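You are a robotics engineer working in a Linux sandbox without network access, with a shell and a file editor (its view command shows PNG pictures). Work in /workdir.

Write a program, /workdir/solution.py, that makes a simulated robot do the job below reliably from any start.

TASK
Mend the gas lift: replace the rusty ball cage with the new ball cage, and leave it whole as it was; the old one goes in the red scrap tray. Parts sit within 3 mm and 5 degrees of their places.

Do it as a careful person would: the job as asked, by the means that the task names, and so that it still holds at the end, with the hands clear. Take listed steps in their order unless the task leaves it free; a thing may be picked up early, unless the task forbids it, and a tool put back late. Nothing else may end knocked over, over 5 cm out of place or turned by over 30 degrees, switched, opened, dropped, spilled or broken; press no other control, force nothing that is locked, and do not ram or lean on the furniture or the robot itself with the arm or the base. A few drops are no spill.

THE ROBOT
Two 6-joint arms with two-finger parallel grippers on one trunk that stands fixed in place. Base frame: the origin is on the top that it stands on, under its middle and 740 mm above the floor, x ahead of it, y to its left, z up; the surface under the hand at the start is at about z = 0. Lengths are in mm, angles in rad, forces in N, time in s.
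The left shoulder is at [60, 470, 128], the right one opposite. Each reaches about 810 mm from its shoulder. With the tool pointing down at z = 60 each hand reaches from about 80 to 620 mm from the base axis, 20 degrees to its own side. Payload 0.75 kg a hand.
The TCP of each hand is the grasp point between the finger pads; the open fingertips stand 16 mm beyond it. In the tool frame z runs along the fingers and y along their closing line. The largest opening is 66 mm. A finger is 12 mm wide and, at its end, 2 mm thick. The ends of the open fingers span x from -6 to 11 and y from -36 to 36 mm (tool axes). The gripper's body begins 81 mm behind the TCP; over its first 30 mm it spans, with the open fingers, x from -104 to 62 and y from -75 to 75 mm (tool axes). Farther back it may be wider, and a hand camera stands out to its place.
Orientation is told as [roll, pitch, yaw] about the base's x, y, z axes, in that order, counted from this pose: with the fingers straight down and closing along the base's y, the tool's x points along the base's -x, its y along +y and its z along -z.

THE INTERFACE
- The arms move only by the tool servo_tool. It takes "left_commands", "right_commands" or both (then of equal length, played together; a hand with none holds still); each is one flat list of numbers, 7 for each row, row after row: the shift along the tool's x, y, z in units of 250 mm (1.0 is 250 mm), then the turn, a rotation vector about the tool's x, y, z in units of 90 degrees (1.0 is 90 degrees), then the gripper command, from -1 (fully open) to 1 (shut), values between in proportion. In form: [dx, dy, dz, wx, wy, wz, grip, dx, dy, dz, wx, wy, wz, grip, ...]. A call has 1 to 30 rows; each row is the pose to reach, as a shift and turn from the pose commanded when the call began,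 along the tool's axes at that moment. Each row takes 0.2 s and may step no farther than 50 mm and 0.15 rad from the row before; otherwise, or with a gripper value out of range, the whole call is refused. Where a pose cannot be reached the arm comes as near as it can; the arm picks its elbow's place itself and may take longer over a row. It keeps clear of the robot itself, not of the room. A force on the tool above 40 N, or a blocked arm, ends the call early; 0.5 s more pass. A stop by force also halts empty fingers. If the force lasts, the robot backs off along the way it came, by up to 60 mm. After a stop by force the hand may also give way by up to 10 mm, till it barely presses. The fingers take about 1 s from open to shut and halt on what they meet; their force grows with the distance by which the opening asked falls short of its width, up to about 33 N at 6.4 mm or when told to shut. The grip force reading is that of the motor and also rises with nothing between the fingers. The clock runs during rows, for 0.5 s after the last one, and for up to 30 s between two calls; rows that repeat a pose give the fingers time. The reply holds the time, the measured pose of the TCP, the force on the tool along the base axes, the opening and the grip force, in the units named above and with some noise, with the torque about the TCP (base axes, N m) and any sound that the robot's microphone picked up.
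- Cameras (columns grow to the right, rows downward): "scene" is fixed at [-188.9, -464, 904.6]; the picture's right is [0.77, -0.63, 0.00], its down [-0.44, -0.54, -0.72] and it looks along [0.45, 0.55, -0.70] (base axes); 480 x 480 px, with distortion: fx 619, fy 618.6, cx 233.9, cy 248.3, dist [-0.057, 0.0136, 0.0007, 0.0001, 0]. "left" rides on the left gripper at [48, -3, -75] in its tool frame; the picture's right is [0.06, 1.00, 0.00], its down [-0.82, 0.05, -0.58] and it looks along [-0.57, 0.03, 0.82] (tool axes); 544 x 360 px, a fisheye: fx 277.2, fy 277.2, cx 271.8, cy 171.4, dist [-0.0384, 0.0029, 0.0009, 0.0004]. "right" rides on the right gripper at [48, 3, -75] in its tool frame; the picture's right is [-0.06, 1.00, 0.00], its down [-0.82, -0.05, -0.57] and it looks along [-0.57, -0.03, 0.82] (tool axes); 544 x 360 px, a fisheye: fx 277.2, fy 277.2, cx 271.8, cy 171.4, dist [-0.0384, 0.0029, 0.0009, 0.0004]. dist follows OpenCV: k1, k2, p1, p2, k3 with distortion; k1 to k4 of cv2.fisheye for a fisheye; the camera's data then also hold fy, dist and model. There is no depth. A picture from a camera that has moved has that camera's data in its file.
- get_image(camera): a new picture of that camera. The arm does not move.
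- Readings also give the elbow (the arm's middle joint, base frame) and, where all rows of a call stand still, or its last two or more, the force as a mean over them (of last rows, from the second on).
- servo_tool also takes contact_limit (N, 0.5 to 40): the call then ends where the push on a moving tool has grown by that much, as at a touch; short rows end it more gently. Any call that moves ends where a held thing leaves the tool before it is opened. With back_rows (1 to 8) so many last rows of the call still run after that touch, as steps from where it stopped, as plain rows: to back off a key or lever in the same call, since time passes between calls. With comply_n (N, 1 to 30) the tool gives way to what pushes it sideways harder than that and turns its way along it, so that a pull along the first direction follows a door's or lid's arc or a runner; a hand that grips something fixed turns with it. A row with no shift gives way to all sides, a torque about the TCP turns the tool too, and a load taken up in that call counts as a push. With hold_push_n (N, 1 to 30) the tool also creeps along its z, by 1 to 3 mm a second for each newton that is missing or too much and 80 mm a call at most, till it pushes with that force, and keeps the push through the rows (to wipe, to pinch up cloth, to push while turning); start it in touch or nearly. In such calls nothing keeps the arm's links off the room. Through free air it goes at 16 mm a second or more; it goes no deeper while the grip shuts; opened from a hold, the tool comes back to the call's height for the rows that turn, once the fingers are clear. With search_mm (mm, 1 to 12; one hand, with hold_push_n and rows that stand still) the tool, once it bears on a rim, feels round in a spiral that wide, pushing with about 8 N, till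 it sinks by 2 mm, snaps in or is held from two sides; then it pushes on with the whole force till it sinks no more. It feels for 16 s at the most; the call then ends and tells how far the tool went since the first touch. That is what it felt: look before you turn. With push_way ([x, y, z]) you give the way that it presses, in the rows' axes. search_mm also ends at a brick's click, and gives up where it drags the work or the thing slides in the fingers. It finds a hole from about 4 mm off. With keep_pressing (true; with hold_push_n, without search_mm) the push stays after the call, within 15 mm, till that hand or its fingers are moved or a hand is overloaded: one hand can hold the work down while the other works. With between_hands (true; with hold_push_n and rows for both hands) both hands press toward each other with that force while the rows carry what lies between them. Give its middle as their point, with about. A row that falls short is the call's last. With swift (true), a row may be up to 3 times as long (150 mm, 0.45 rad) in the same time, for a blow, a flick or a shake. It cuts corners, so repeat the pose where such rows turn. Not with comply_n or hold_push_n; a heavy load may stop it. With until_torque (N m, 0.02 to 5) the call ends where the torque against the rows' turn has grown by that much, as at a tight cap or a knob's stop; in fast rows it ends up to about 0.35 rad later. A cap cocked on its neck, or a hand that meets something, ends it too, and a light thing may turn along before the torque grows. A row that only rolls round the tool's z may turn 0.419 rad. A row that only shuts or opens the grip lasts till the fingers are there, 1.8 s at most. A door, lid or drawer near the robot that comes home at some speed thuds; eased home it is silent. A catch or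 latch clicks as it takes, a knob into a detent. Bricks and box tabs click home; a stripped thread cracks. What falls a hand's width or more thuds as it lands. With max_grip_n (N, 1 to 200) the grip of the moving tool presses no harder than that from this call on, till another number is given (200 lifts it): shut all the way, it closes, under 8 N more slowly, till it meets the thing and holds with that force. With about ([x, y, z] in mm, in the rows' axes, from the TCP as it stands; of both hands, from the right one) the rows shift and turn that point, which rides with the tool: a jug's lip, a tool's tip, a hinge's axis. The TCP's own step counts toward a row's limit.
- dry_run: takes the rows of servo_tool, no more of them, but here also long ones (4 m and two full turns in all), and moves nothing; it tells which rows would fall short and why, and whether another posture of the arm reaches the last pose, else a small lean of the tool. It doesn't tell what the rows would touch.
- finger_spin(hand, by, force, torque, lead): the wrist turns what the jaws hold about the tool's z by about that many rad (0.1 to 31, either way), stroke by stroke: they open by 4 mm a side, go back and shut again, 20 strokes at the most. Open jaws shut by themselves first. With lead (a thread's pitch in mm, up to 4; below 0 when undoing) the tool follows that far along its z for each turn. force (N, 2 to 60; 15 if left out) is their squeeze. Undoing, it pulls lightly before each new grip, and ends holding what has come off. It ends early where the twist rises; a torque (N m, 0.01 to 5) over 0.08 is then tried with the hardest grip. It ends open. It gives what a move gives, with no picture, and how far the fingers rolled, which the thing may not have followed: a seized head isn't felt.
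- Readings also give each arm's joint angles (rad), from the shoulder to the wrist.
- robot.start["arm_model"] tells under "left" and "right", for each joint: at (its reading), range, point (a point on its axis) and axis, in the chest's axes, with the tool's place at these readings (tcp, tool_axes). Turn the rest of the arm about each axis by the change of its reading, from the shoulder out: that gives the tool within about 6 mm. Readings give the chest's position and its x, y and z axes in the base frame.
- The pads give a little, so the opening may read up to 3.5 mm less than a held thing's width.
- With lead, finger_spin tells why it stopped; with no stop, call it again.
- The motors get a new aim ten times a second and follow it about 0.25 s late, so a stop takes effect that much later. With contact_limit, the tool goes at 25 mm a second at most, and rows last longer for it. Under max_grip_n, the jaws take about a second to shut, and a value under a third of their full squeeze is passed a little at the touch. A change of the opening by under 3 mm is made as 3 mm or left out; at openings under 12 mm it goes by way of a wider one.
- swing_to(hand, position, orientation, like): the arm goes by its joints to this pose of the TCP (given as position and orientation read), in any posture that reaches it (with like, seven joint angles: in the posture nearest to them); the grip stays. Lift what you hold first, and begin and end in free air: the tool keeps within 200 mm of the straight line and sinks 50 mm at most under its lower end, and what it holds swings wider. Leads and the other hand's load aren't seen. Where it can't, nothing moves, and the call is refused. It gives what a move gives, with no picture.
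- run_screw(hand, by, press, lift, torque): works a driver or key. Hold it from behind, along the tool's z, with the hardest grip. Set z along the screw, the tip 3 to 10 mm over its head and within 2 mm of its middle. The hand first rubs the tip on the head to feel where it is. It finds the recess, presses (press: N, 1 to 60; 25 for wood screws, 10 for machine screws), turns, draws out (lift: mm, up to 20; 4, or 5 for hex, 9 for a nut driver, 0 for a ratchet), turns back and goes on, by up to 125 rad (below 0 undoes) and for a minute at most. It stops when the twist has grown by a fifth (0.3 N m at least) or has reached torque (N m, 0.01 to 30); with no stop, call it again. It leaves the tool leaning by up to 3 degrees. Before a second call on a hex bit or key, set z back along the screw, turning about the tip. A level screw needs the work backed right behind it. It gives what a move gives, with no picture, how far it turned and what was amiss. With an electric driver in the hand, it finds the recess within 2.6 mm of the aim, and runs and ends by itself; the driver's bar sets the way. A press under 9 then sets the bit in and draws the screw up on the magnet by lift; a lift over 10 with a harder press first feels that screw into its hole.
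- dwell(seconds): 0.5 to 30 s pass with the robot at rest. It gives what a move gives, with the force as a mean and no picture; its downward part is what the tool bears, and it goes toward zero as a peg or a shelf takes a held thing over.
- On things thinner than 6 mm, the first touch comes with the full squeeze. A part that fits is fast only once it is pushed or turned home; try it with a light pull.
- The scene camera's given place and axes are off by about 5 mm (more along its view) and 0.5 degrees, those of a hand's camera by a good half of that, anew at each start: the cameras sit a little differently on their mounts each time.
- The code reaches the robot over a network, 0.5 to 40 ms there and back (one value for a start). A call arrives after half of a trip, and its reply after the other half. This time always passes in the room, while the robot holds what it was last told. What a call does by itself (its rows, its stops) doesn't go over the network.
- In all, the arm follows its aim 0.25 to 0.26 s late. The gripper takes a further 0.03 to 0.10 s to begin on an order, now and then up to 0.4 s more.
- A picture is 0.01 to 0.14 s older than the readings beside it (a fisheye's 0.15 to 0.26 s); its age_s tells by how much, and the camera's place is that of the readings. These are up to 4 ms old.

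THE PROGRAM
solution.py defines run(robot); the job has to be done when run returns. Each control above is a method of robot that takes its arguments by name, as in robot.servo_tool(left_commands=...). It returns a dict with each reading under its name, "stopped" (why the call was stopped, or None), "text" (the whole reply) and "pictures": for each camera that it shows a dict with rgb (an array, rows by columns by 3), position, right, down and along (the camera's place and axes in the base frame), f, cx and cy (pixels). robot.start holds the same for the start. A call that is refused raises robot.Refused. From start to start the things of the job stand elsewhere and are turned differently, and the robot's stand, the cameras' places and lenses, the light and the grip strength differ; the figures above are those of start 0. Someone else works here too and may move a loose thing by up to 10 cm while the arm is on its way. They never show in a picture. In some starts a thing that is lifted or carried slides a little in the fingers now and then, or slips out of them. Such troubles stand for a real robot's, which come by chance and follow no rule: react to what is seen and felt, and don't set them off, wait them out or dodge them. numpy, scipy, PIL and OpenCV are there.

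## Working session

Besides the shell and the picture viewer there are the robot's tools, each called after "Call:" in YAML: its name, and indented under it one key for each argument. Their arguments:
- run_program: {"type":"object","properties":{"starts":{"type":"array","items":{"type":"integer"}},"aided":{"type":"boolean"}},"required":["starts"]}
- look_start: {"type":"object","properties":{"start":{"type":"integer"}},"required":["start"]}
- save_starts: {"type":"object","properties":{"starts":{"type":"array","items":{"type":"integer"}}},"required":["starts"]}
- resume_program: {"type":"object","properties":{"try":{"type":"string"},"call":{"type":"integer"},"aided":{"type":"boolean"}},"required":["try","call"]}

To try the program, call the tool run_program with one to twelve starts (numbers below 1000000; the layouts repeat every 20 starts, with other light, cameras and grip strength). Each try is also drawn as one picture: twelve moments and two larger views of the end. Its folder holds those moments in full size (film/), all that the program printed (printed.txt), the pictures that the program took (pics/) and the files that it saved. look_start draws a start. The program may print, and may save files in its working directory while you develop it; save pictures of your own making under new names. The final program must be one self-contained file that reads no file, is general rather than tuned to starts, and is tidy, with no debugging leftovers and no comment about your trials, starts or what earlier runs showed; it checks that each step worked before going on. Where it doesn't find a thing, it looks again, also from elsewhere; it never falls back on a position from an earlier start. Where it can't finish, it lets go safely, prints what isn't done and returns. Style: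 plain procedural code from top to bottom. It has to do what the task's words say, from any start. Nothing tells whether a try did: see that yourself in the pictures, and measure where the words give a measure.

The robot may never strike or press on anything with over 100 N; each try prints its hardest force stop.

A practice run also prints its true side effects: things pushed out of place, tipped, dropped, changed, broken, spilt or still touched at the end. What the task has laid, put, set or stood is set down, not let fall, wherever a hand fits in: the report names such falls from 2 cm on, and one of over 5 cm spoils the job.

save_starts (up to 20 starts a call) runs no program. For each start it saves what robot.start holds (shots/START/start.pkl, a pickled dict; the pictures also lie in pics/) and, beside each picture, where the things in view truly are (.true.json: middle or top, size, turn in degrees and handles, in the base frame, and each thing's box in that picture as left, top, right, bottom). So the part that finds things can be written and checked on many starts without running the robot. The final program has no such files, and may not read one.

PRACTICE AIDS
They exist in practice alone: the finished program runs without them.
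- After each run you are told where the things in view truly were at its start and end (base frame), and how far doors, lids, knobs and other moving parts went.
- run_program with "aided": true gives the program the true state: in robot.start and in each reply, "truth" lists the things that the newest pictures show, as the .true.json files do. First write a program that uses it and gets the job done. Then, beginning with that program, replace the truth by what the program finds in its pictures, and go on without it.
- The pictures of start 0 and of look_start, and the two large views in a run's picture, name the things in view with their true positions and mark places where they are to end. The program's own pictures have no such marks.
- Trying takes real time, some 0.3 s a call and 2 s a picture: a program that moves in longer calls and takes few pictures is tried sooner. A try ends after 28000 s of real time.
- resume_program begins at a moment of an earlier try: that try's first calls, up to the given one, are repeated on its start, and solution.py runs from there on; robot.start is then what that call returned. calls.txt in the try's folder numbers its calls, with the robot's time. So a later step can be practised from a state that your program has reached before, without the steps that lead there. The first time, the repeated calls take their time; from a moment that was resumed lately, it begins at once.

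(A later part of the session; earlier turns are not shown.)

```bash
cd /workdir; ls; echo ------; cat src/a_base.py; echo ------; cat src/dev.py
```

```text
__pycache__
dev
pics
runs
shots
solution.py
src
start0
v
------
from types import SimpleNamespace

import cv2
import numpy as np
from scipy.spatial.transform import Rotation

UP = np.array([0., 0., 1.])
HOME_AXES = np.diag([-1., 1., -1.])
JOINTS = [0, 1, 3, 4, 5, 6]
FINE_JOINTS = [0, 2, 4]
STIFFNESS = np.array([80., 80., 80., 40., 40., 40.]) * 1000
OFFSET_SPREAD = np.radians([1.5, .5, .8, 3.5, 1.3, 3.])
TIP = np.array([2.5, 0., 16.])


class Trouble(Exception):
    pass


# ---------------------------------------------------------------- geometry

def unit(v):
    return np.asarray(v, float) / np.linalg.norm(v)


def turn(vector):
    return cv2.Rodrigues(np.asarray(vector, float))[0]


def turn_of(R):
    return Rotation.from_matrix(R).as_rotvec()


def at_height(p, z):
    return np.array([p[0], p[1], z], float)


def tool_axes(azimuth, dip=90.):
    """Fingers point toward the azimuth and dip below level (degrees); they close on a level line."""
    a, d = np.radians([azimuth, dip])
    z = np.array([np.cos(a) * np.cos(d), np.sin(a) * np.cos(d), -np.sin(d)])
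    y = np.array([-np.sin(a), np.cos(a), 0.])
    return np.column_stack([np.cross(y, z), y, z])


# ---------------------------------------------------------------- the arm

def make_arm(robot, hand):
    model = robot.start['arm_model'][hand]
    chest = np.array(robot.start['chest position'], float)
    arm = SimpleNamespace(
        robot=robot, hand=hand, zero=np.array(model['at'])[JOINTS], limits=np.array(model['range'])[JOINTS],
        points=np.array(model['point'])[JOINTS] + chest, axes=[unit(model['axis'][j]) for j in JOINTS],
        tcp=np.array(model['tcp']) + chest, tool=Rotation.from_matrix(np.array(model['tool_axes']).T).as_matrix(),
        offset=np.zeros(6), middle=np.zeros(6), play=np.array([3., 19., 9., 4., 6., 5.]) / 1000, way=np.zeros(6),
        grip=-1., eye=None, lens=None, held=None)
    take_reading(arm, robot.start)
    arm.aim = forward(arm, arm.q)[:2]
    return arm


def forward(arm, q):
    """Place and axes of the TCP, the Jacobian, and the joints' places."""
    R, shift, points, axes = np.eye(3), np.zeros(3), [], []
    for point, axis, angle in zip(arm.points, arm.axes, q - arm.zero):
        points.append(R @ point + shift)
        axes.append(R @ axis)
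        Q = turn(axis * angle)
        shift, R = shift + R @ (point - Q @ point), R @ Q
    p, points, axes = R @ arm.tcp + shift, np.array(points), np.array(axes)
    return p, R @ arm.tool, np.vstack([np.cross(axes, p - points).T, axes.T]), points


def inverse(arm, p, R, q):
    """Motor angles that truly put the TCP there, and by how much they miss."""
    weight = np.array([1, 1, 1, 200, 200, 200.])
    for _ in range(60):
        p1, R1, J, _ = forward(arm, q + arm.offset)
        miss = np.r_[p - p1, turn_of(R @ R1.T)] * weight
        if np.abs(miss).max() < .01:
            break
        J = J * weight[:, None]
        d = np.linalg.solve(J.T @ J + 25 * np.eye(6), J.T @ miss)
        q = np.clip(q + d * min(1, .3 / np.abs(d).max()), arm.limits[:, 0] + .04, arm.limits[:, 1] - .04)
    return q, np.linalg.norm(miss)


def take_reading(arm, reply):
    """Fuses the read pose and joint angles into one set of motor angles."""
    get = lambda name: np.array(reply[arm.hand + '_' + name], float)
    q = get('joint angles')[JOINTS]
    p, R, J, _ = forward(arm, q)
    read_axes = Rotation.from_euler('xyz', get('orientation')).as_matrix() @ HOME_AXES
    weight = 1 / np.array([.08, .08, .08, .002, .002, .002])
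    miss, J = np.r_[get('position') - p, turn_of(read_axes @ R.T)] * weight, J * weight[:, None]
    arm.q = q + np.linalg.solve(J.T @ J + np.eye(6) / .0012 ** 2, J.T @ miss)
    arm.reply, arm.force, arm.width = reply, get('ft_force'), float(get('gripper_width'))
    set_offset(arm, arm.offset)


def set_offset(arm, offset):
    arm.offset = offset
    arm.p, arm.R, arm.J, _ = forward(arm, arm.q + offset)


def send(arm, poses, **options):
    """Plays poses as rows; tells whether they all ran."""
    for k in range(0, len(poses), 30):
        (p0, R0), rows = arm.aim, []
        for p, R in poses[k:k + 30]:
            rows += [*(R0.T @ (p - p0) / 250), *(turn_of(R0.T @ R) / (np.pi / 2)), arm.grip]
        reply = arm.robot.servo_tool(**{arm.hand + '_commands': [float(x) for x in rows]}, **options)
        take_reading(arm, reply)
        if reply['stopped'] or 'approached as far' in reply['text']:
            arm.aim, arm.middle = forward(arm, arm.q)[:2], arm.middle / 2
            return False
        arm.aim = p, R
    return True


def follow(arm, path, free=True, rest=False, **options):
    """Moves along motor angles. Each joint is led by its play, which is learnt from free moves."""
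    start = arm.q
    ways = np.clip(np.diff([start] + path, axis=0) / .0003, -1, 1)
    aims = [q + arm.middle + arm.play * way for q, way in zip(path, ways)]
    if len(path) > 1:
        aims.insert(0, start + arm.middle + .8 * arm.play * ways[0])
    ending = [aims[-1], path[-1] + arm.middle] if rest else []
    if not send(arm, [forward(arm, q)[:2] for q in aims + ending], **options):
        return False
    if free:
        way, lag = ways[-1], aims[-1] - arm.q
        moved = (np.abs(way) == 1) & ((np.abs(arm.q - start) > .0015) | (len(path) > 3))
        surplus = (lag - arm.middle) * way - arm.play
        if np.abs(path[-1] - start).max() < .15:
            arm.play = np.clip(arm.play + .25 * surplus * (moved & (way * arm.way < 0)), .001, .04)
        pushed = moved | ((np.abs(way) == 1) & (surplus > 0))
        arm.middle = arm.middle + pushed * (.7 if len(path) == 1 else 1) * (lag - arm.play * way - arm.middle)
        arm.way = np.where(moved, way, arm.way)
    return True


def plan(arm, p, R, stride=30.):
    """Motor angles along the straight line to a pose, or None."""
    swing = turn_of(arm.R.T @ R)
    count = int(np.ceil(max(np.linalg.norm(p - arm.p) / stride, np.linalg.norm(swing) / .09, 1)))
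    path = [arm.q]
    for k in range(1, count + 1):
        q, miss = inverse(arm, arm.p + (p - arm.p) * k / count, arm.R @ turn(swing * k / count), path[-1])
        if miss > 2:
            return None
        path.append(q)
    return path[1:]


def move(arm, p, R=None, stride=30., rest=True, **options):
    path = plan(arm, p, arm.R if R is None else R, stride)
    return path is not None and follow(arm, path, rest=rest, **options)


def nudge(arm, shift, **options):
    """A short shift of the TCP by the three joints with the least play."""
    J = arm.J[:3, FINE_JOINTS]
    angles = np.linalg.solve(J, shift)
    q = arm.q.copy()
    q[FINE_JOINTS] += angles * (np.abs(angles) * np.linalg.norm(J, axis=0) > .12)
    return follow(arm, [q], **options)
------

# ---- dev only
import pickle, time, traceback
np.set_printoptions(precision=2, suppress=True, linewidth=170)
```

```bash
cd /workdir; cat dev/lib0.py; echo ------; cat dev/vis.py; echo ------; cat dev/site.py; echo -----; cat /tmp/t4.py
```

```text
import numpy as np, cv2, pickle
from types import SimpleNamespace
from scipy.spatial.transform import Rotation as Rot
np.set_printoptions(precision=2, suppress=True, linewidth=160)
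R0 = np.diag([-1., 1., -1.])
def rpy_to_R(o): return Rot.from_euler('xyz', o).as_matrix() @ R0
def R_to_rpy(R): return Rot.from_matrix(R @ R0).as_euler('xyz')
def rv(v): return Rot.from_rotvec(v).as_matrix()
def logR(R): return Rot.from_matrix(R).as_rotvec()
def unit(v): v=np.asarray(v,float); return v/np.linalg.norm(v)
class S: pass
def init(robot):
    S.robot=robot; S.last=robot.start; S.cmd={}; S.grip={'left':-1.,'right':-1.}; S.n=0
    for h in ('left','right'): S.cmd[h]=pose(h)
def pose(h): return np.array(S.last[h+'_position'],float), rpy_to_R(S.last[h+'_orientation'])
def brief(h,tag=''):
    r=S.last; p,R=pose(h)
    print(f"{tag:12s} t={r['clock']} {h} p={p} dp={p-S.cmd[h][0]} drot={np.degrees(logR(R@S.cmd[h][1].T))} F={r[h+'_ft_force']} T={r[h+'_wrist_torque']} w={r[h+'_gripper_width']} gf={r[h+'_gripper_force']} stop={r['stopped']}")
def move(h,p,R=None,grip=None,step=30.,rstep=0.12,hold=0,**kw):
    p0,Ra=S.cmd[h]
    if R is None: R=Ra
    if grip is not None: S.grip[h]=grip
    p=np.asarray(p,float); w=logR(Ra.T@R)
    n=max(1,int(np.ceil(max(np.linalg.norm(p-p0)/step,np.linalg.norm(w)/rstep))))
    way=[(p0+(p-p0)*k/n,Ra@rv(w*k/n)) for k in range(1,n+1)]+[(p,R)]*hold
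    while way:
        part,way=way[:30],way[30:]
        pc,Rc=S.cmd[h]; rows=[]
        for q,Q in part: rows+=list(Rc.T@(q-pc)/250)+list(logR(Rc.T@Q)/(np.pi/2))+[S.grip[h]]
        S.last=S.robot.servo_tool(**{h+'_commands':[float(x) for x in rows]},**kw)
        S.cmd[h]=part[-1]
        if S.last['stopped']:
            S.cmd[h]=pose(h); break
    return S.last
def swing(h,p,R,like=None):
    kw={} if like is None else {'like':like}
    S.last=S.robot.swing_to(hand=h,position=[float(x) for x in p],orientation=[float(x) for x in R_to_rpy(R)],**kw)
    S.cmd[h]=(np.asarray(p,float),R)
def snap(cam,name):
    r=S.robot.get_image(camera=cam); pic=r['pictures'][cam]
    cv2.imwrite(name+'.png',pic['rgb'][...,::-1])
    pickle.dump({k:v for k,v in r.items()},open(name+'.pkl','wb'))
    return pic
CAMR={'left':np.array([[0.06,1,0],[-.82,.05,-.58],[-.57,.03,.82]]).T,'right':np.array([[-0.06,1,0],[-.82,-.05,-.57],[-.57,-.03,.82]]).T}
CAMP={'left':np.array([48,-3,-75.]),'right':np.array([48,3,-75.])}
def tool(azim,elev,flip=False):
    """fingers point along azimuth (deg), dipping elev deg below level; camera above unless flip"""
    a,e=np.radians([azim,elev])
    z=np.array([np.cos(a)*np.cos(e),np.sin(a)*np.cos(e),-np.sin(e)])
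    y=np.array([-np.sin(a),np.cos(a),0.])
    if not flip: y=-y
    return np.column_stack([np.cross(y,z),y,z])
def tool(azim,elev,roll=0):
    """fingers point along azimuth (deg), dipping elev deg below level; camera below/inside; then rolled about z"""
    a,e=np.radians([azim,elev])
    z=np.array([np.cos(a)*np.cos(e),np.sin(a)*np.cos(e),-np.sin(e)])
    y=np.array([-np.sin(a),np.cos(a),0.])
    return np.column_stack([np.cross(y,z),y,z])@rv([0,0,np.radians(roll)])
def Kmat(c): return np.array([[c['f'],0,c['cx']],[0,c['fy'],c['cy']],[0,0,1.]])
def camR(c): return np.column_stack([c['right'],c['down'],c['along']])
def rays_cam(c,px):
    px=np.asarray(px,float).reshape(-1,1,2)
    if c['model']=='fisheye':
        d=(px[:,0]-[c['cx'],c['cy']])/[c['f'],c['fy']]; rd=np.linalg.norm(d,axis=1)+1e-12; th=rd.copy(); k=c['dist']
        for _ in range(8): th=rd/(1+k[0]*th**2+k[1]*th**4+k[2]*th**6+k[3]*th**8)
        return np.c_[d/rd[:,None]*np.sin(th)[:,None],np.cos(th)]
    u=cv2.undistortPoints(px,Kmat(c),np.array(c['dist'],float))[:,0]
    v=np.c_[u,np.ones(len(u))]; return v/np.linalg.norm(v,axis=1)[:,None]
def rays(c,px): return rays_cam(c,px)@camR(c).T
def proj_cam(c,X):
    X=np.asarray(X,float); k=c['dist']
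    if c['model']=='fisheye':
        r=np.hypot(X[...,0],X[...,1])+1e-12; th=np.arctan2(r,X[...,2]); s=th*(1+k[0]*th**2+k[1]*th**4+k[2]*th**6+k[3]*th**8)/r
        return np.stack([X[...,0]*s*c['f']+c['cx'],X[...,1]*s*c['fy']+c['cy']],-1)
    x=X[...,0]/X[...,2]; y=X[...,1]/X[...,2]; r2=x*x+y*y; s=1+k[0]*r2+k[1]*r2**2+k[4]*r2**3
    return np.stack([(x*s+2*k[2]*x*y+k[3]*(r2+2*x*x))*c['f']+c['cx'],(y*s+k[2]*(r2+2*y*y)+2*k[3]*x*y)*c['fy']+c['cy']],-1)
def proj(c,X): return proj_cam(c,(np.asarray(X,float)-c['position'])@camR(c))
def on_plane(c,px,z):
    d=rays(c,px); return c['position']+d*((z-c['position'][2])/d[:,2])[:,None]
------
# ---------------------------------------------------------------- seeing
UP = np.array([0., 0., 1.])

def across(axis):
    u = unit(np.cross(axis, [0.3, 1, 0.1])); return u, np.cross(axis, u)

def circle(c, r, axis=UP, n=48):
    u, v = across(axis); t = np.arange(n)[:, None] * 2 * np.pi / n
    return c + r * (np.cos(t) * u + np.sin(t) * v), np.cos(t) * v - np.sin(t) * u

def segment(p, q, n=12):
    p, q = np.asarray(p, float), np.asarray(q, float)
    return p + (q - p) * ((np.arange(n) + .5) / n)[:, None], np.tile(unit(q - p), (n, 1))

def flanks(eye, c, r, z0, z1, axis=UP, n=12):
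    d = eye - c; d = d - axis * (d @ axis); k = min(r / np.linalg.norm(d), .999); d = unit(d)
    return [segment(c + o + axis * z0, c + o + axis * z1, n) for o in (r * (k * d + s * np.sqrt(1 - k * k) * np.cross(axis, d)) for s in (1, -1))]

def hidden(X, eye, c, r, z0, z1, axis=UP):
    """which points lie behind a solid cylinder"""
    o = eye - c; d = X - eye; oz, dz = o @ axis, d @ axis + 1e-9
    o = o - oz * axis; d = d - dz[:, None] * axis
    A = (d * d).sum(1) + 1e-9; B = d @ o; D = B * B - A * (o @ o - r * r); s = np.sqrt(np.maximum(D, 0))
    ta, tb = (z0 - oz) / dz, (z1 - oz) / dz
    return (D > 0) & (np.maximum(np.maximum((-B - s) / A, np.minimum(ta, tb)), 0) < np.minimum(np.minimum((-B + s) / A, np.maximum(ta, tb)), 1))

def join(parts): return tuple(np.concatenate(x) for x in zip(*parts))

def sample(img, px):
    return cv2.remap(img, px[..., 0].astype(np.float32), px[..., 1].astype(np.float32), cv2.INTER_LINEAR, borderMode=cv2.BORDER_REPLICATE)

def prep(pic):
    if 'img' not in pic: pic['img'] = cv2.GaussianBlur(pic['rgb'].astype(np.float32), (0, 0), .6)
    return pic['img']

def normals(pic, X, T):
    px = proj_cam(pic, X); t = proj_cam(pic, X + .05 * T) - px
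    t /= np.linalg.norm(t, axis=1)[:, None] + 1e-12
    return px, t[:, ::-1] * [1, -1]

def responses(pic, px, n, reach):
    s = np.arange(-reach - .5, reach + .6, .5)
    at = px[:, None] + n[:, None] * s[:, None]; t = (n[:, ::-1] * [1, -1])[:, None]
    prof = sum(sample(prep(pic), at + k * t) for k in (-1, 0, 1)) / 3
    return s[1:-1], prof[:, 2:] - prof[:, :-2]

def nearest_edges(pic, px, n, reach):
    s, g = responses(pic, px, n, reach); g = np.linalg.norm(g, axis=2)
    peak = (g[:, 1:-1] >= g[:, :-2]) & (g[:, 1:-1] > g[:, 2:])
    score = peak * np.sqrt(g[:, 1:-1]) * np.exp(-(s[1:-1] / reach) ** 2)
    k = score.argmax(1) + 1; i = np.arange(len(k)); a, b, c = g[i, k - 1], g[i, k], g[i, k + 1]
    return s[k] + .25 * np.clip((a - c) / (a - 2 * b + c - 1e-6), -1, 1), b * (score.max(1) > 0)

def in_view(pic, px):
    h, w = pic['rgb'].shape[:2]
    ok = (px[:, 0] > 2) & (px[:, 0] < w - 3) & (px[:, 1] > 2) & (px[:, 1] < h - 3)
    if 'mask' in pic: ok &= ~pic['mask'][np.clip(px[:, 1], 0, h - 1).astype(int), np.clip(px[:, 0], 0, w - 1).astype(int)]
    return ok

def fit_edges(pic, model, x, sigma, reaches=(8, 5, 3, 2, 2), prior=None):
    """model(x) gives points, tangents (camera frame) and which of them show"""
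    x = np.array(x, float); prior = x.copy() if prior is None else prior; sigma = np.asarray(sigma, float)
    for reach in reaches:
        X, T, seen = model(x); px, n = normals(pic, X, T); seen = seen & in_view(pic, px)
        if seen.sum() < 8: return x, 0., None
        px, n = px[seen], n[seen]; d, g = nearest_edges(pic, px, n, reach)
        J = np.column_stack([((proj_cam(pic, model(x + e)[0][seen]) - px) * n).sum(1) * 100 for e in np.diag(sigma) / 100])
        u = np.zeros(len(x)); w0 = np.clip((g - 2) / 8, 0, 1); r = d
        for scale in (1, .6, .35, .25):
            w = w0 / (1 + (r / (scale * reach)) ** 2) ** 2
            u = np.linalg.solve(J.T @ (J * w[:, None]) + np.eye(len(x)), J.T @ (w * d) + (prior - x) / sigma)
            r = d - J @ u
        x = x + u * sigma
    pic['info'] = J.T @ (J * w[:, None]) / np.outer(sigma, sigma)
    good = (np.abs(r) < .8) & (g > 4)
    pic['dbg'] = pic.get('dbg', []) + [(px + n * (J @ u)[:, None], good)]
    return x, good.mean(), np.sqrt(np.diag(np.linalg.inv(J.T @ (J * w[:, None]) + np.eye(len(x))))) * sigma

def finger_mask(pic, width):
    m = np.zeros(pic['rgb'].shape[:2], np.uint8)
    for s in (-1, 1):
        y = width / 2
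        P = np.array([[8, y - 1, 17], [8, y + 3, 17], [14, y + 32, -30], [22, y + 30, -42], [22, y + 60, -50], [0, y + 90, -70], [-30, y + 60, -70], [-30, y - 1, -65], [-8, y - 1, 17]]) * [1, s, 1]
        P = np.concatenate([segment(p, q)[0] for p, q in zip(P, np.roll(P, -1, 0))])
        cv2.fillPoly(m, [np.round(proj(pic, pic['p'] + P @ pic['R'].T)).astype(np.int32)], 1)
    return m > 0

def overlay(pic, name, scale=2, crop=None):
    im = cv2.resize(pic['rgb'][..., ::-1], None, fx=scale, fy=scale, interpolation=cv2.INTER_CUBIC)
    if 'mask' in pic:
        cs, _ = cv2.findContours(cv2.resize(pic['mask'].astype(np.uint8), None, fx=scale, fy=scale, interpolation=0), 0, 1); cv2.drawContours(im, cs, -1, (255, 128, 0), 1)
    for px, good in pic.get('dbg', []):
        for p, g in zip((px + .5) * scale - .5, good): cv2.circle(im, tuple(np.round(p * 16).astype(int)), 14, (0, 255, 255) if g else (255, 0, 255), -1, 16, 4)
    cv2.imwrite(name + '.png', im)
------
def finger_edges(w):
    parts = []
    for s in (-1, 1):
        m = np.array([1, s, 1]); y = w / 2
        parts += [segment(m * [6.7, y, 16], m * [-1.7, y, 16], 12), segment(m * [-2.4, y, 15], m * [-19.4, y + 4.75, -30], 24), segment(m * [7.4, y + 1.85, 16], m * [13.4, y + 16.7, -16], 20)]
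    return join(parts)

def look(a, name=None):
    pic = dict(a.robot.get_image(camera=a.hand)['pictures'][a.hand])
    if not hasattr(a, 'eye'):
        u, _, vt = np.linalg.svd(a.R.T @ camR(pic)); a.lens = u @ vt; a.eye = a.R.T @ (pic['position'] - a.p)
        a.Q, a.t = np.eye(3), np.zeros(3)
    pic.update(p=a.p, R=a.R, q=a.q, width=a.width, eye=a.eye, lens=a.lens, Q=a.Q, t=a.t)
    pic['mask'] = finger_mask(pic)
    if name:
        pickle.dump(pic, open(name + '.pkl', 'wb')); cv2.imwrite(name + '.png', pic['rgb'][..., ::-1])
    return pic

def finger_mask(pic):
    m = np.zeros(pic['rgb'].shape[:2], np.uint8); y = pic['width'] / 2
    for s in (-1, 1):
        P = np.array([[8.5, y - .8, 16], [8.5, y + 3, 16], [17, y + 24, -28], [26, y + 8, -34], [26, y + 40, -40], [0, y + 90, -70], [-30, y + 60, -70], [-33, y + 6, -65], [-3, y - .8, 16]]) * [1, s, 1]
        P = np.concatenate([segment(p, q)[0] for p, q in zip(P, np.roll(P, -1, 0))])
        cv2.fillPoly(m, [np.round(proj_cam(pic, (P - pic['eye']) @ pic['lens'])).astype(np.int32)], 1)
    return m > 0

def calibrate(a):
    pic = look(a); del pic['mask']; X, T = finger_edges(a.width)
    model = lambda x: ((X - a.eye - x[:3]) @ rv(x[3:]) @ a.lens, T @ rv(x[3:]) @ a.lens, np.ones(len(X), bool))
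    x, q, _ = fit_edges(pic, model, np.zeros(6), [3, 3, 3, .005, .005, .005], (16, 12, 8, 4, 2, 2))
    a.eye = a.eye + x[:3]; a.lens = rv(x[3:]) @ a.lens; print('calib', x, q)

def camera(pic, x):
    R = rv(x[3:6]) @ pic['Q'] @ pic['R']
    return pic['p'] + pic['t'] + x[:3] + R @ pic['eye'], R @ pic['lens']

def lift_model(pic, C, stack):
    def model(x):
        eye, Rc = camera(pic, x)
        cs = [C + [56 * i, 60.6 * j, 8] for i, j in ((1, 1), (-1, 1), (-1, -1), (1, -1))]
        parts = [segment(p + unit(q - p) * 10, q - unit(q - p) * 10, 20) for p, q in zip(cs, cs[1:] + cs[:1])]
        for r, z0, z1 in stack:
            parts += [circle(C + UP * z0, r), circle(C + UP * z1, r)]
            if z1 - z0 > 15: parts += flanks(eye, C, r, z0 + 2, z1 - 2, n=int((z1 - z0) / 10))
        X, T = join(parts); hid = hidden(X, eye, C, 36, 9, 60)
        for r, z0, z1 in stack: hid |= hidden(X, eye, C, r - .15, z0 + .1, z1 - .1)
        return (X - eye) @ Rc, T @ Rc, ~hid
    return model

def register(a, pic, C, stack, wide=False):
    best = None
    for w in ([(i, j, 0) for i in (-.04, 0, .04) for j in (-.04, 0, .04)] if wide else [(0, 0, 0)]):
        x, q, s = fit_edges(pic, lift_model(pic, C, stack), [0, 0, 0, *w], [6, 6, 6, .06, .06, .06], (14, 10, 8, 5, 3, 2, 2) if wide else (8, 5, 3, 2, 2))
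        if best is None or q > best[1]: best = x, q
    x = best[0]; a.t = pic['t'] + x[:3]; a.Q = rv(x[3:6]) @ pic['Q']
    print('register', round(best[1], 2), a.t, np.degrees(logR(a.Q)))

def go(a, p, R=None, **options):
    return line(a, np.asarray(p, float) - a.t, None if R is None else a.Q.T @ R, **options)

def truth(a, words=('cap', 'clip', 'nut', 'washer', 'cage', 'column', 'ring', 'bump', 'race', 'shim')):
    for t in a.robot.get_image(camera='scene').get('truth', []):
        if any(w in t['name'] for w in words) and 'armrest' not in t['name']: print('   ', t['name'], t.get('centre'), t['size'], 'yaw', t['yaw'], 'tilt', t.get('tilt'), t.get('foot_top_z'))
CAP = [(25, 73, 233), (27, 225, 252.7), (23.1, 259.5, 260)]
COL = [(25, 73, 233)]
def save(*arms):
    pickle.dump([{k: v for k, v in vars(a).items() if k not in ('robot', 'reply')} for a in arms], open('state.pkl', 'wb'))
def load(robot, path):
    out = []
    for d in pickle.load(open(f'/workdir/runs/{path}/state.pkl', 'rb')):
        a = SimpleNamespace(**d); a.robot = robot; out.append(a)
    return out

def tip(C,z,R): return C+UP*z-R@[2.5,0,16]
def tipz(a): return (a.p+a.t+a.Q@a.R@[2.5,0,16])
-----
import sys,time; sys.path.insert(0,'/workdir/dev')
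from lib0 import *
for f in ('arm','vis','site'): exec(open(f'/workdir/dev/{f}.py').read())
def edge_field(pic):
    if 'field' not in pic:
        img=cv2.GaussianBlur(prep(pic),(0,0),.8)
        gx,gy=cv2.Sobel(img,-1,1,0)/8,cv2.Sobel(img,-1,0,1)/8
        f=np.dstack([(gx*gx-gy*gy).sum(2),2*(gx*gy).sum(2)]); m=np.linalg.norm(f,axis=2,keepdims=True)
        f=f/(m+12)
        if 'mask' in pic: f[pic['mask']]=0
        pic['field']=f
    return pic['field']
def match(pic,px,n):
    f=cv2.remap(edge_field(pic),px[...,0].astype(np.float32),px[...,1].astype(np.float32),cv2.INTER_LINEAR)
    c=f[...,0]*(n[...,0]**2-n[...,1]**2)+f[...,1]*2*n[...,0]*n[...,1]
    return (c*np.abs(c)).mean(-1)
def best_shift(pic,px,n,radius):
    g=np.arange(-radius,radius+1,1.5); S=np.stack(np.meshgrid(g,g),-1).reshape(-1,2)
    s=match(pic,px[None]+S[:,None],n[None]); k=s.argmax(); return S[k],s[k]
def wide(pic,C):
    model=lift_model(pic,C,CAP); x=np.zeros(6); sig=np.array([6,6,6,.06,.06,.06])
    for radius in (36,8):
        X,T,seen=model(x); px,n=normals(pic,X,T); seen&=in_view(pic,px)
        eye,Rc=camera(pic,x); W=X@Rc.T+eye; tgt=px.copy(); use=np.zeros(len(X),bool)
        for grp in (W[:,2]<10,W[:,2]>220):
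            m=grp&seen
            if m.sum()>15: s,sc=best_shift(pic,px[m],n[m],radius); tgt[m]+=s; use|=m
        J=np.column_stack([(proj_cam(pic,model(x+e)[0][use])-px[use]).ravel()*100 for e in np.diag(sig)/100])/12
        x=x+sig*np.linalg.solve(J.T@J+np.eye(6),J.T@(tgt-px)[use].ravel()/12-x/sig)
    return fit_edges(pic,model,x,sig,(6,4,3,2,2),prior=np.zeros(6))
if __name__=='__main__':
  out={}
  for s in (1,2,3,5,9):
    print('start',s); out[s]=[]
    for k in range(13):
        pic=pickle.load(open(f'/workdir/runs/011_start{s}/k{k}.pkl','rb'))
        x,q,sd=wide(pic,pic['C']); out[s].append((pic['q'],pic['p'],pic['R'],x,q,sd,pic['F'],pic['info']))
        if s in(1,5): print(k,round(q,2),x[:3],np.degrees(x[3:]),'sd',sd[:3],np.degrees(sd[3:]))
        elif k==0: print(k,round(q,2),x[:3],np.degrees(x[3:]))
  pickle.dump(out,open('/tmp/cal.pkl','wb'))
```

View /workdir/start0/pics/000_scene.png

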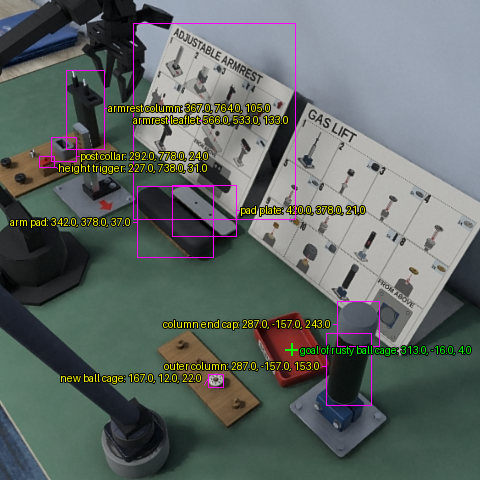

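```bash
cd /workdir; ls runs; ls runs/010_start0 runs/010_start0/film | head -80; ls dev; cat dev/mont.py
```

```text
002_start0
003_start0
004_start0
005_start0
006_start0
007_start0
008_start0
009_start0
010_start0
011_start1
011_start2
011_start3
011_start5
011_start9
012_start5
runs/010_start0:
calls.txt
e0.pkl
e0.png
e1.pkl
e1.png
e2.pkl
e2.png
e3.pkl
e3.png
e4.pkl
e4.png
e5.pkl
e5.png
e6.pkl
e6.png
e7.pkl
e7.png
e8.pkl
e8.png
film
film.png
pics
printed.txt
solution.py
state.pkl

runs/010_start0/film:
00_58s.png
01_70s.png
02_77s.png
03_88s.png
04_102s.png
05_108s.png
06_121s.png
07_128s.png
08_137s.png
09_148s.png
10_151s.png
11_166s.png
arm.py
e1.py
e10.py
e2.py
e3.py
e4.py
e5.py
e6.py
e7.py
e8.py
e9.py
kin.py
lib0.py
mk.sh
mont.py
site.py
vis.py
#!/usr/bin/env python3
# mont.py out dir cols scale x0,y0,x1,y1|- names...
import sys,cv2,numpy as np
out,d,cols,sc,crop=sys.argv[1:6]; cols=int(cols); sc=float(sc); ims=[]
for n in sys.argv[6:]:
    im=cv2.imread(f'{d}/{n}.png')
    if im is None: print('missing',n); continue
    if crop!='-': x0,y0,x1,y1=map(int,crop.split(',')); im=im[y0:y1,x0:x1]
    im=cv2.resize(im,None,fx=sc,fy=sc,interpolation=cv2.INTER_CUBIC if sc>1 else cv2.INTER_AREA)
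    if ims and im.shape!=ims[0].shape: im=cv2.resize(im,ims[0].shape[1::-1])
    cv2.putText(im,n,(4,14),0,.5,(0,255,255),1); ims.append(im)
while len(ims)%cols: ims.append(ims[0]*0)
cv2.imwrite(f'/workdir/v/{out}.png',np.vstack([np.hstack(ims[i:i+cols]) for i in range(0,len(ims),cols)]))
```

```bash
cd /workdir; python3 dev/mont.py m runs/010_start0 3 0.9 - e0 e1 e2 e3 e4 e5 e6 e7 e8; cat runs/010_start0/solution.py | tail -45; cat runs/010_start0/printed.txt | tail -30
```

```text
def register(a, pic, C, stack, wide=False):
    best = None
    for w in ([(i, j, 0) for i in (-.04, 0, .04) for j in (-.04, 0, .04)] if wide else [(0, 0, 0)]):
        x, q, s = fit_edges(pic, lift_model(pic, C, stack), [0, 0, 0, *w], [6, 6, 6, .06, .06, .06], (14, 10, 8, 5, 3, 2, 2) if wide else (8, 5, 3, 2, 2))
        if best is None or q > best[1]: best = x, q
    x = best[0]; a.t = pic['t'] + x[:3]; a.Q = rv(x[3:6]) @ pic['Q']
    print('register', round(best[1], 2), a.t, np.degrees(logR(a.Q)))

def go(a, p, R=None, **options):
    return line(a, np.asarray(p, float) - a.t, None if R is None else a.Q.T @ R, **options)

def truth(a, words=('cap', 'clip', 'nut', 'washer', 'cage', 'column', 'ring', 'bump', 'race', 'shim')):
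    for t in a.robot.get_image(camera='scene').get('truth', []):
        if any(w in t['name'] for w in words) and 'armrest' not in t['name']: print('   ', t['name'], t.get('centre'), t['size'], 'yaw', t['yaw'], 'tilt', t.get('tilt'), t.get('foot_top_z'))
CAP = [(25, 73, 233), (27, 225, 252.7), (23.1, 259.5, 260)]
COL = [(25, 73, 233)]
def save(*arms):
    pickle.dump([{k: v for k, v in vars(a).items() if k not in ('robot', 'reply')} for a in arms], open('state.pkl', 'wb'))
def load(robot, path):
    out = []
    for d in pickle.load(open(f'/workdir/runs/{path}/state.pkl', 'rb')):
        a = SimpleNamespace(**d); a.robot = robot; out.append(a)
    return out

def tip(C,z,R): return C+UP*z-R@[2.5,0,16]
def tipz(a): return (a.p+a.t+a.Q@a.R@[2.5,0,16])
def run(robot):
    a,b=load(robot,'009_start0'); C=np.array([287,-157,0.]); R=tool(54,90); R2=tool(20,90)
    b.Q=np.eye(3); b.t=np.zeros(3)
    go(b,C+[-20,60,230],tool(-71,25)); look(b,'e0')
    line(a,a.p+UP*20)
    go(b,C+[-16,48,230],tool(-71,5)); look(b,'e1')
    go(b,C+[-60,180,300],tool(-71,40))
    P=np.array([480,-390,0.]); R3=tool(11,60)
    go(a,P+UP*410-R3[:,2]*8,R3); go(a,P+UP*145-R3[:,2]*8,R3); look(a,'e2'); show(a,'above')
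    go(a,P+UP*135-R3[:,2]*8,R3,step=3); show(a,'above')
    go(a,P+UP*120-R3[:,2]*8,R3,step=2,contact_limit=6); show(a,'set'); truth(a,['outer'])
    grip(a,66); line(a,a.p-R3[:,2]*60+UP*30); look(a,'e3'); truth(a,['outer'])
    go(a,[350,-330,300],tool(30,90))
    go(a,C+[-30,-42,280],R); look(a,'e4'); grip(a,36)
    go(a,tip(C,255,R),R); look(a,'e5'); go(a,tip(C,236,R),R,step=5); look(a,'e6'); 
    go(b,C+[-25,75,215],tool(-71,30)); look(b,'e7')
    go(b,C+[-20,60,140],tool(-71,35)); look(b,'e8')
    go(b,C+[-25,75,225],tool(-71,30))
    save(a,b)
above      t=144.0 p=[ 476.  -389.3  150.4] F=[0.3, 0.2, 1.7] w=48.5 gf=32.6 
above      t=145.8 p=[ 477.6 -393.   140.8] F=[0.1, 1.1, 1.0] w=48.5 gf=32.1 
set        t=148.2 p=[ 478.7 -391.2  134.4] F=[-2.6, -0.8, -1.1] w=48.5 gf=32.2 stopped in row 9 (right hand): the force on the tool changed by as much as was asked; the commanded pose now lies on the row's line, as far along as the tool got
    outer column [480.0, -390.0, 80.0] [50.0, 50.0, 160.0] yaw -131.0 tilt 1 [0.0, 161.0]
    outer column [481.0, -391.0, 80.0] [50.0, 50.0, 160.0] yaw -131.0 tilt 0 [0.0, 160.0]
```

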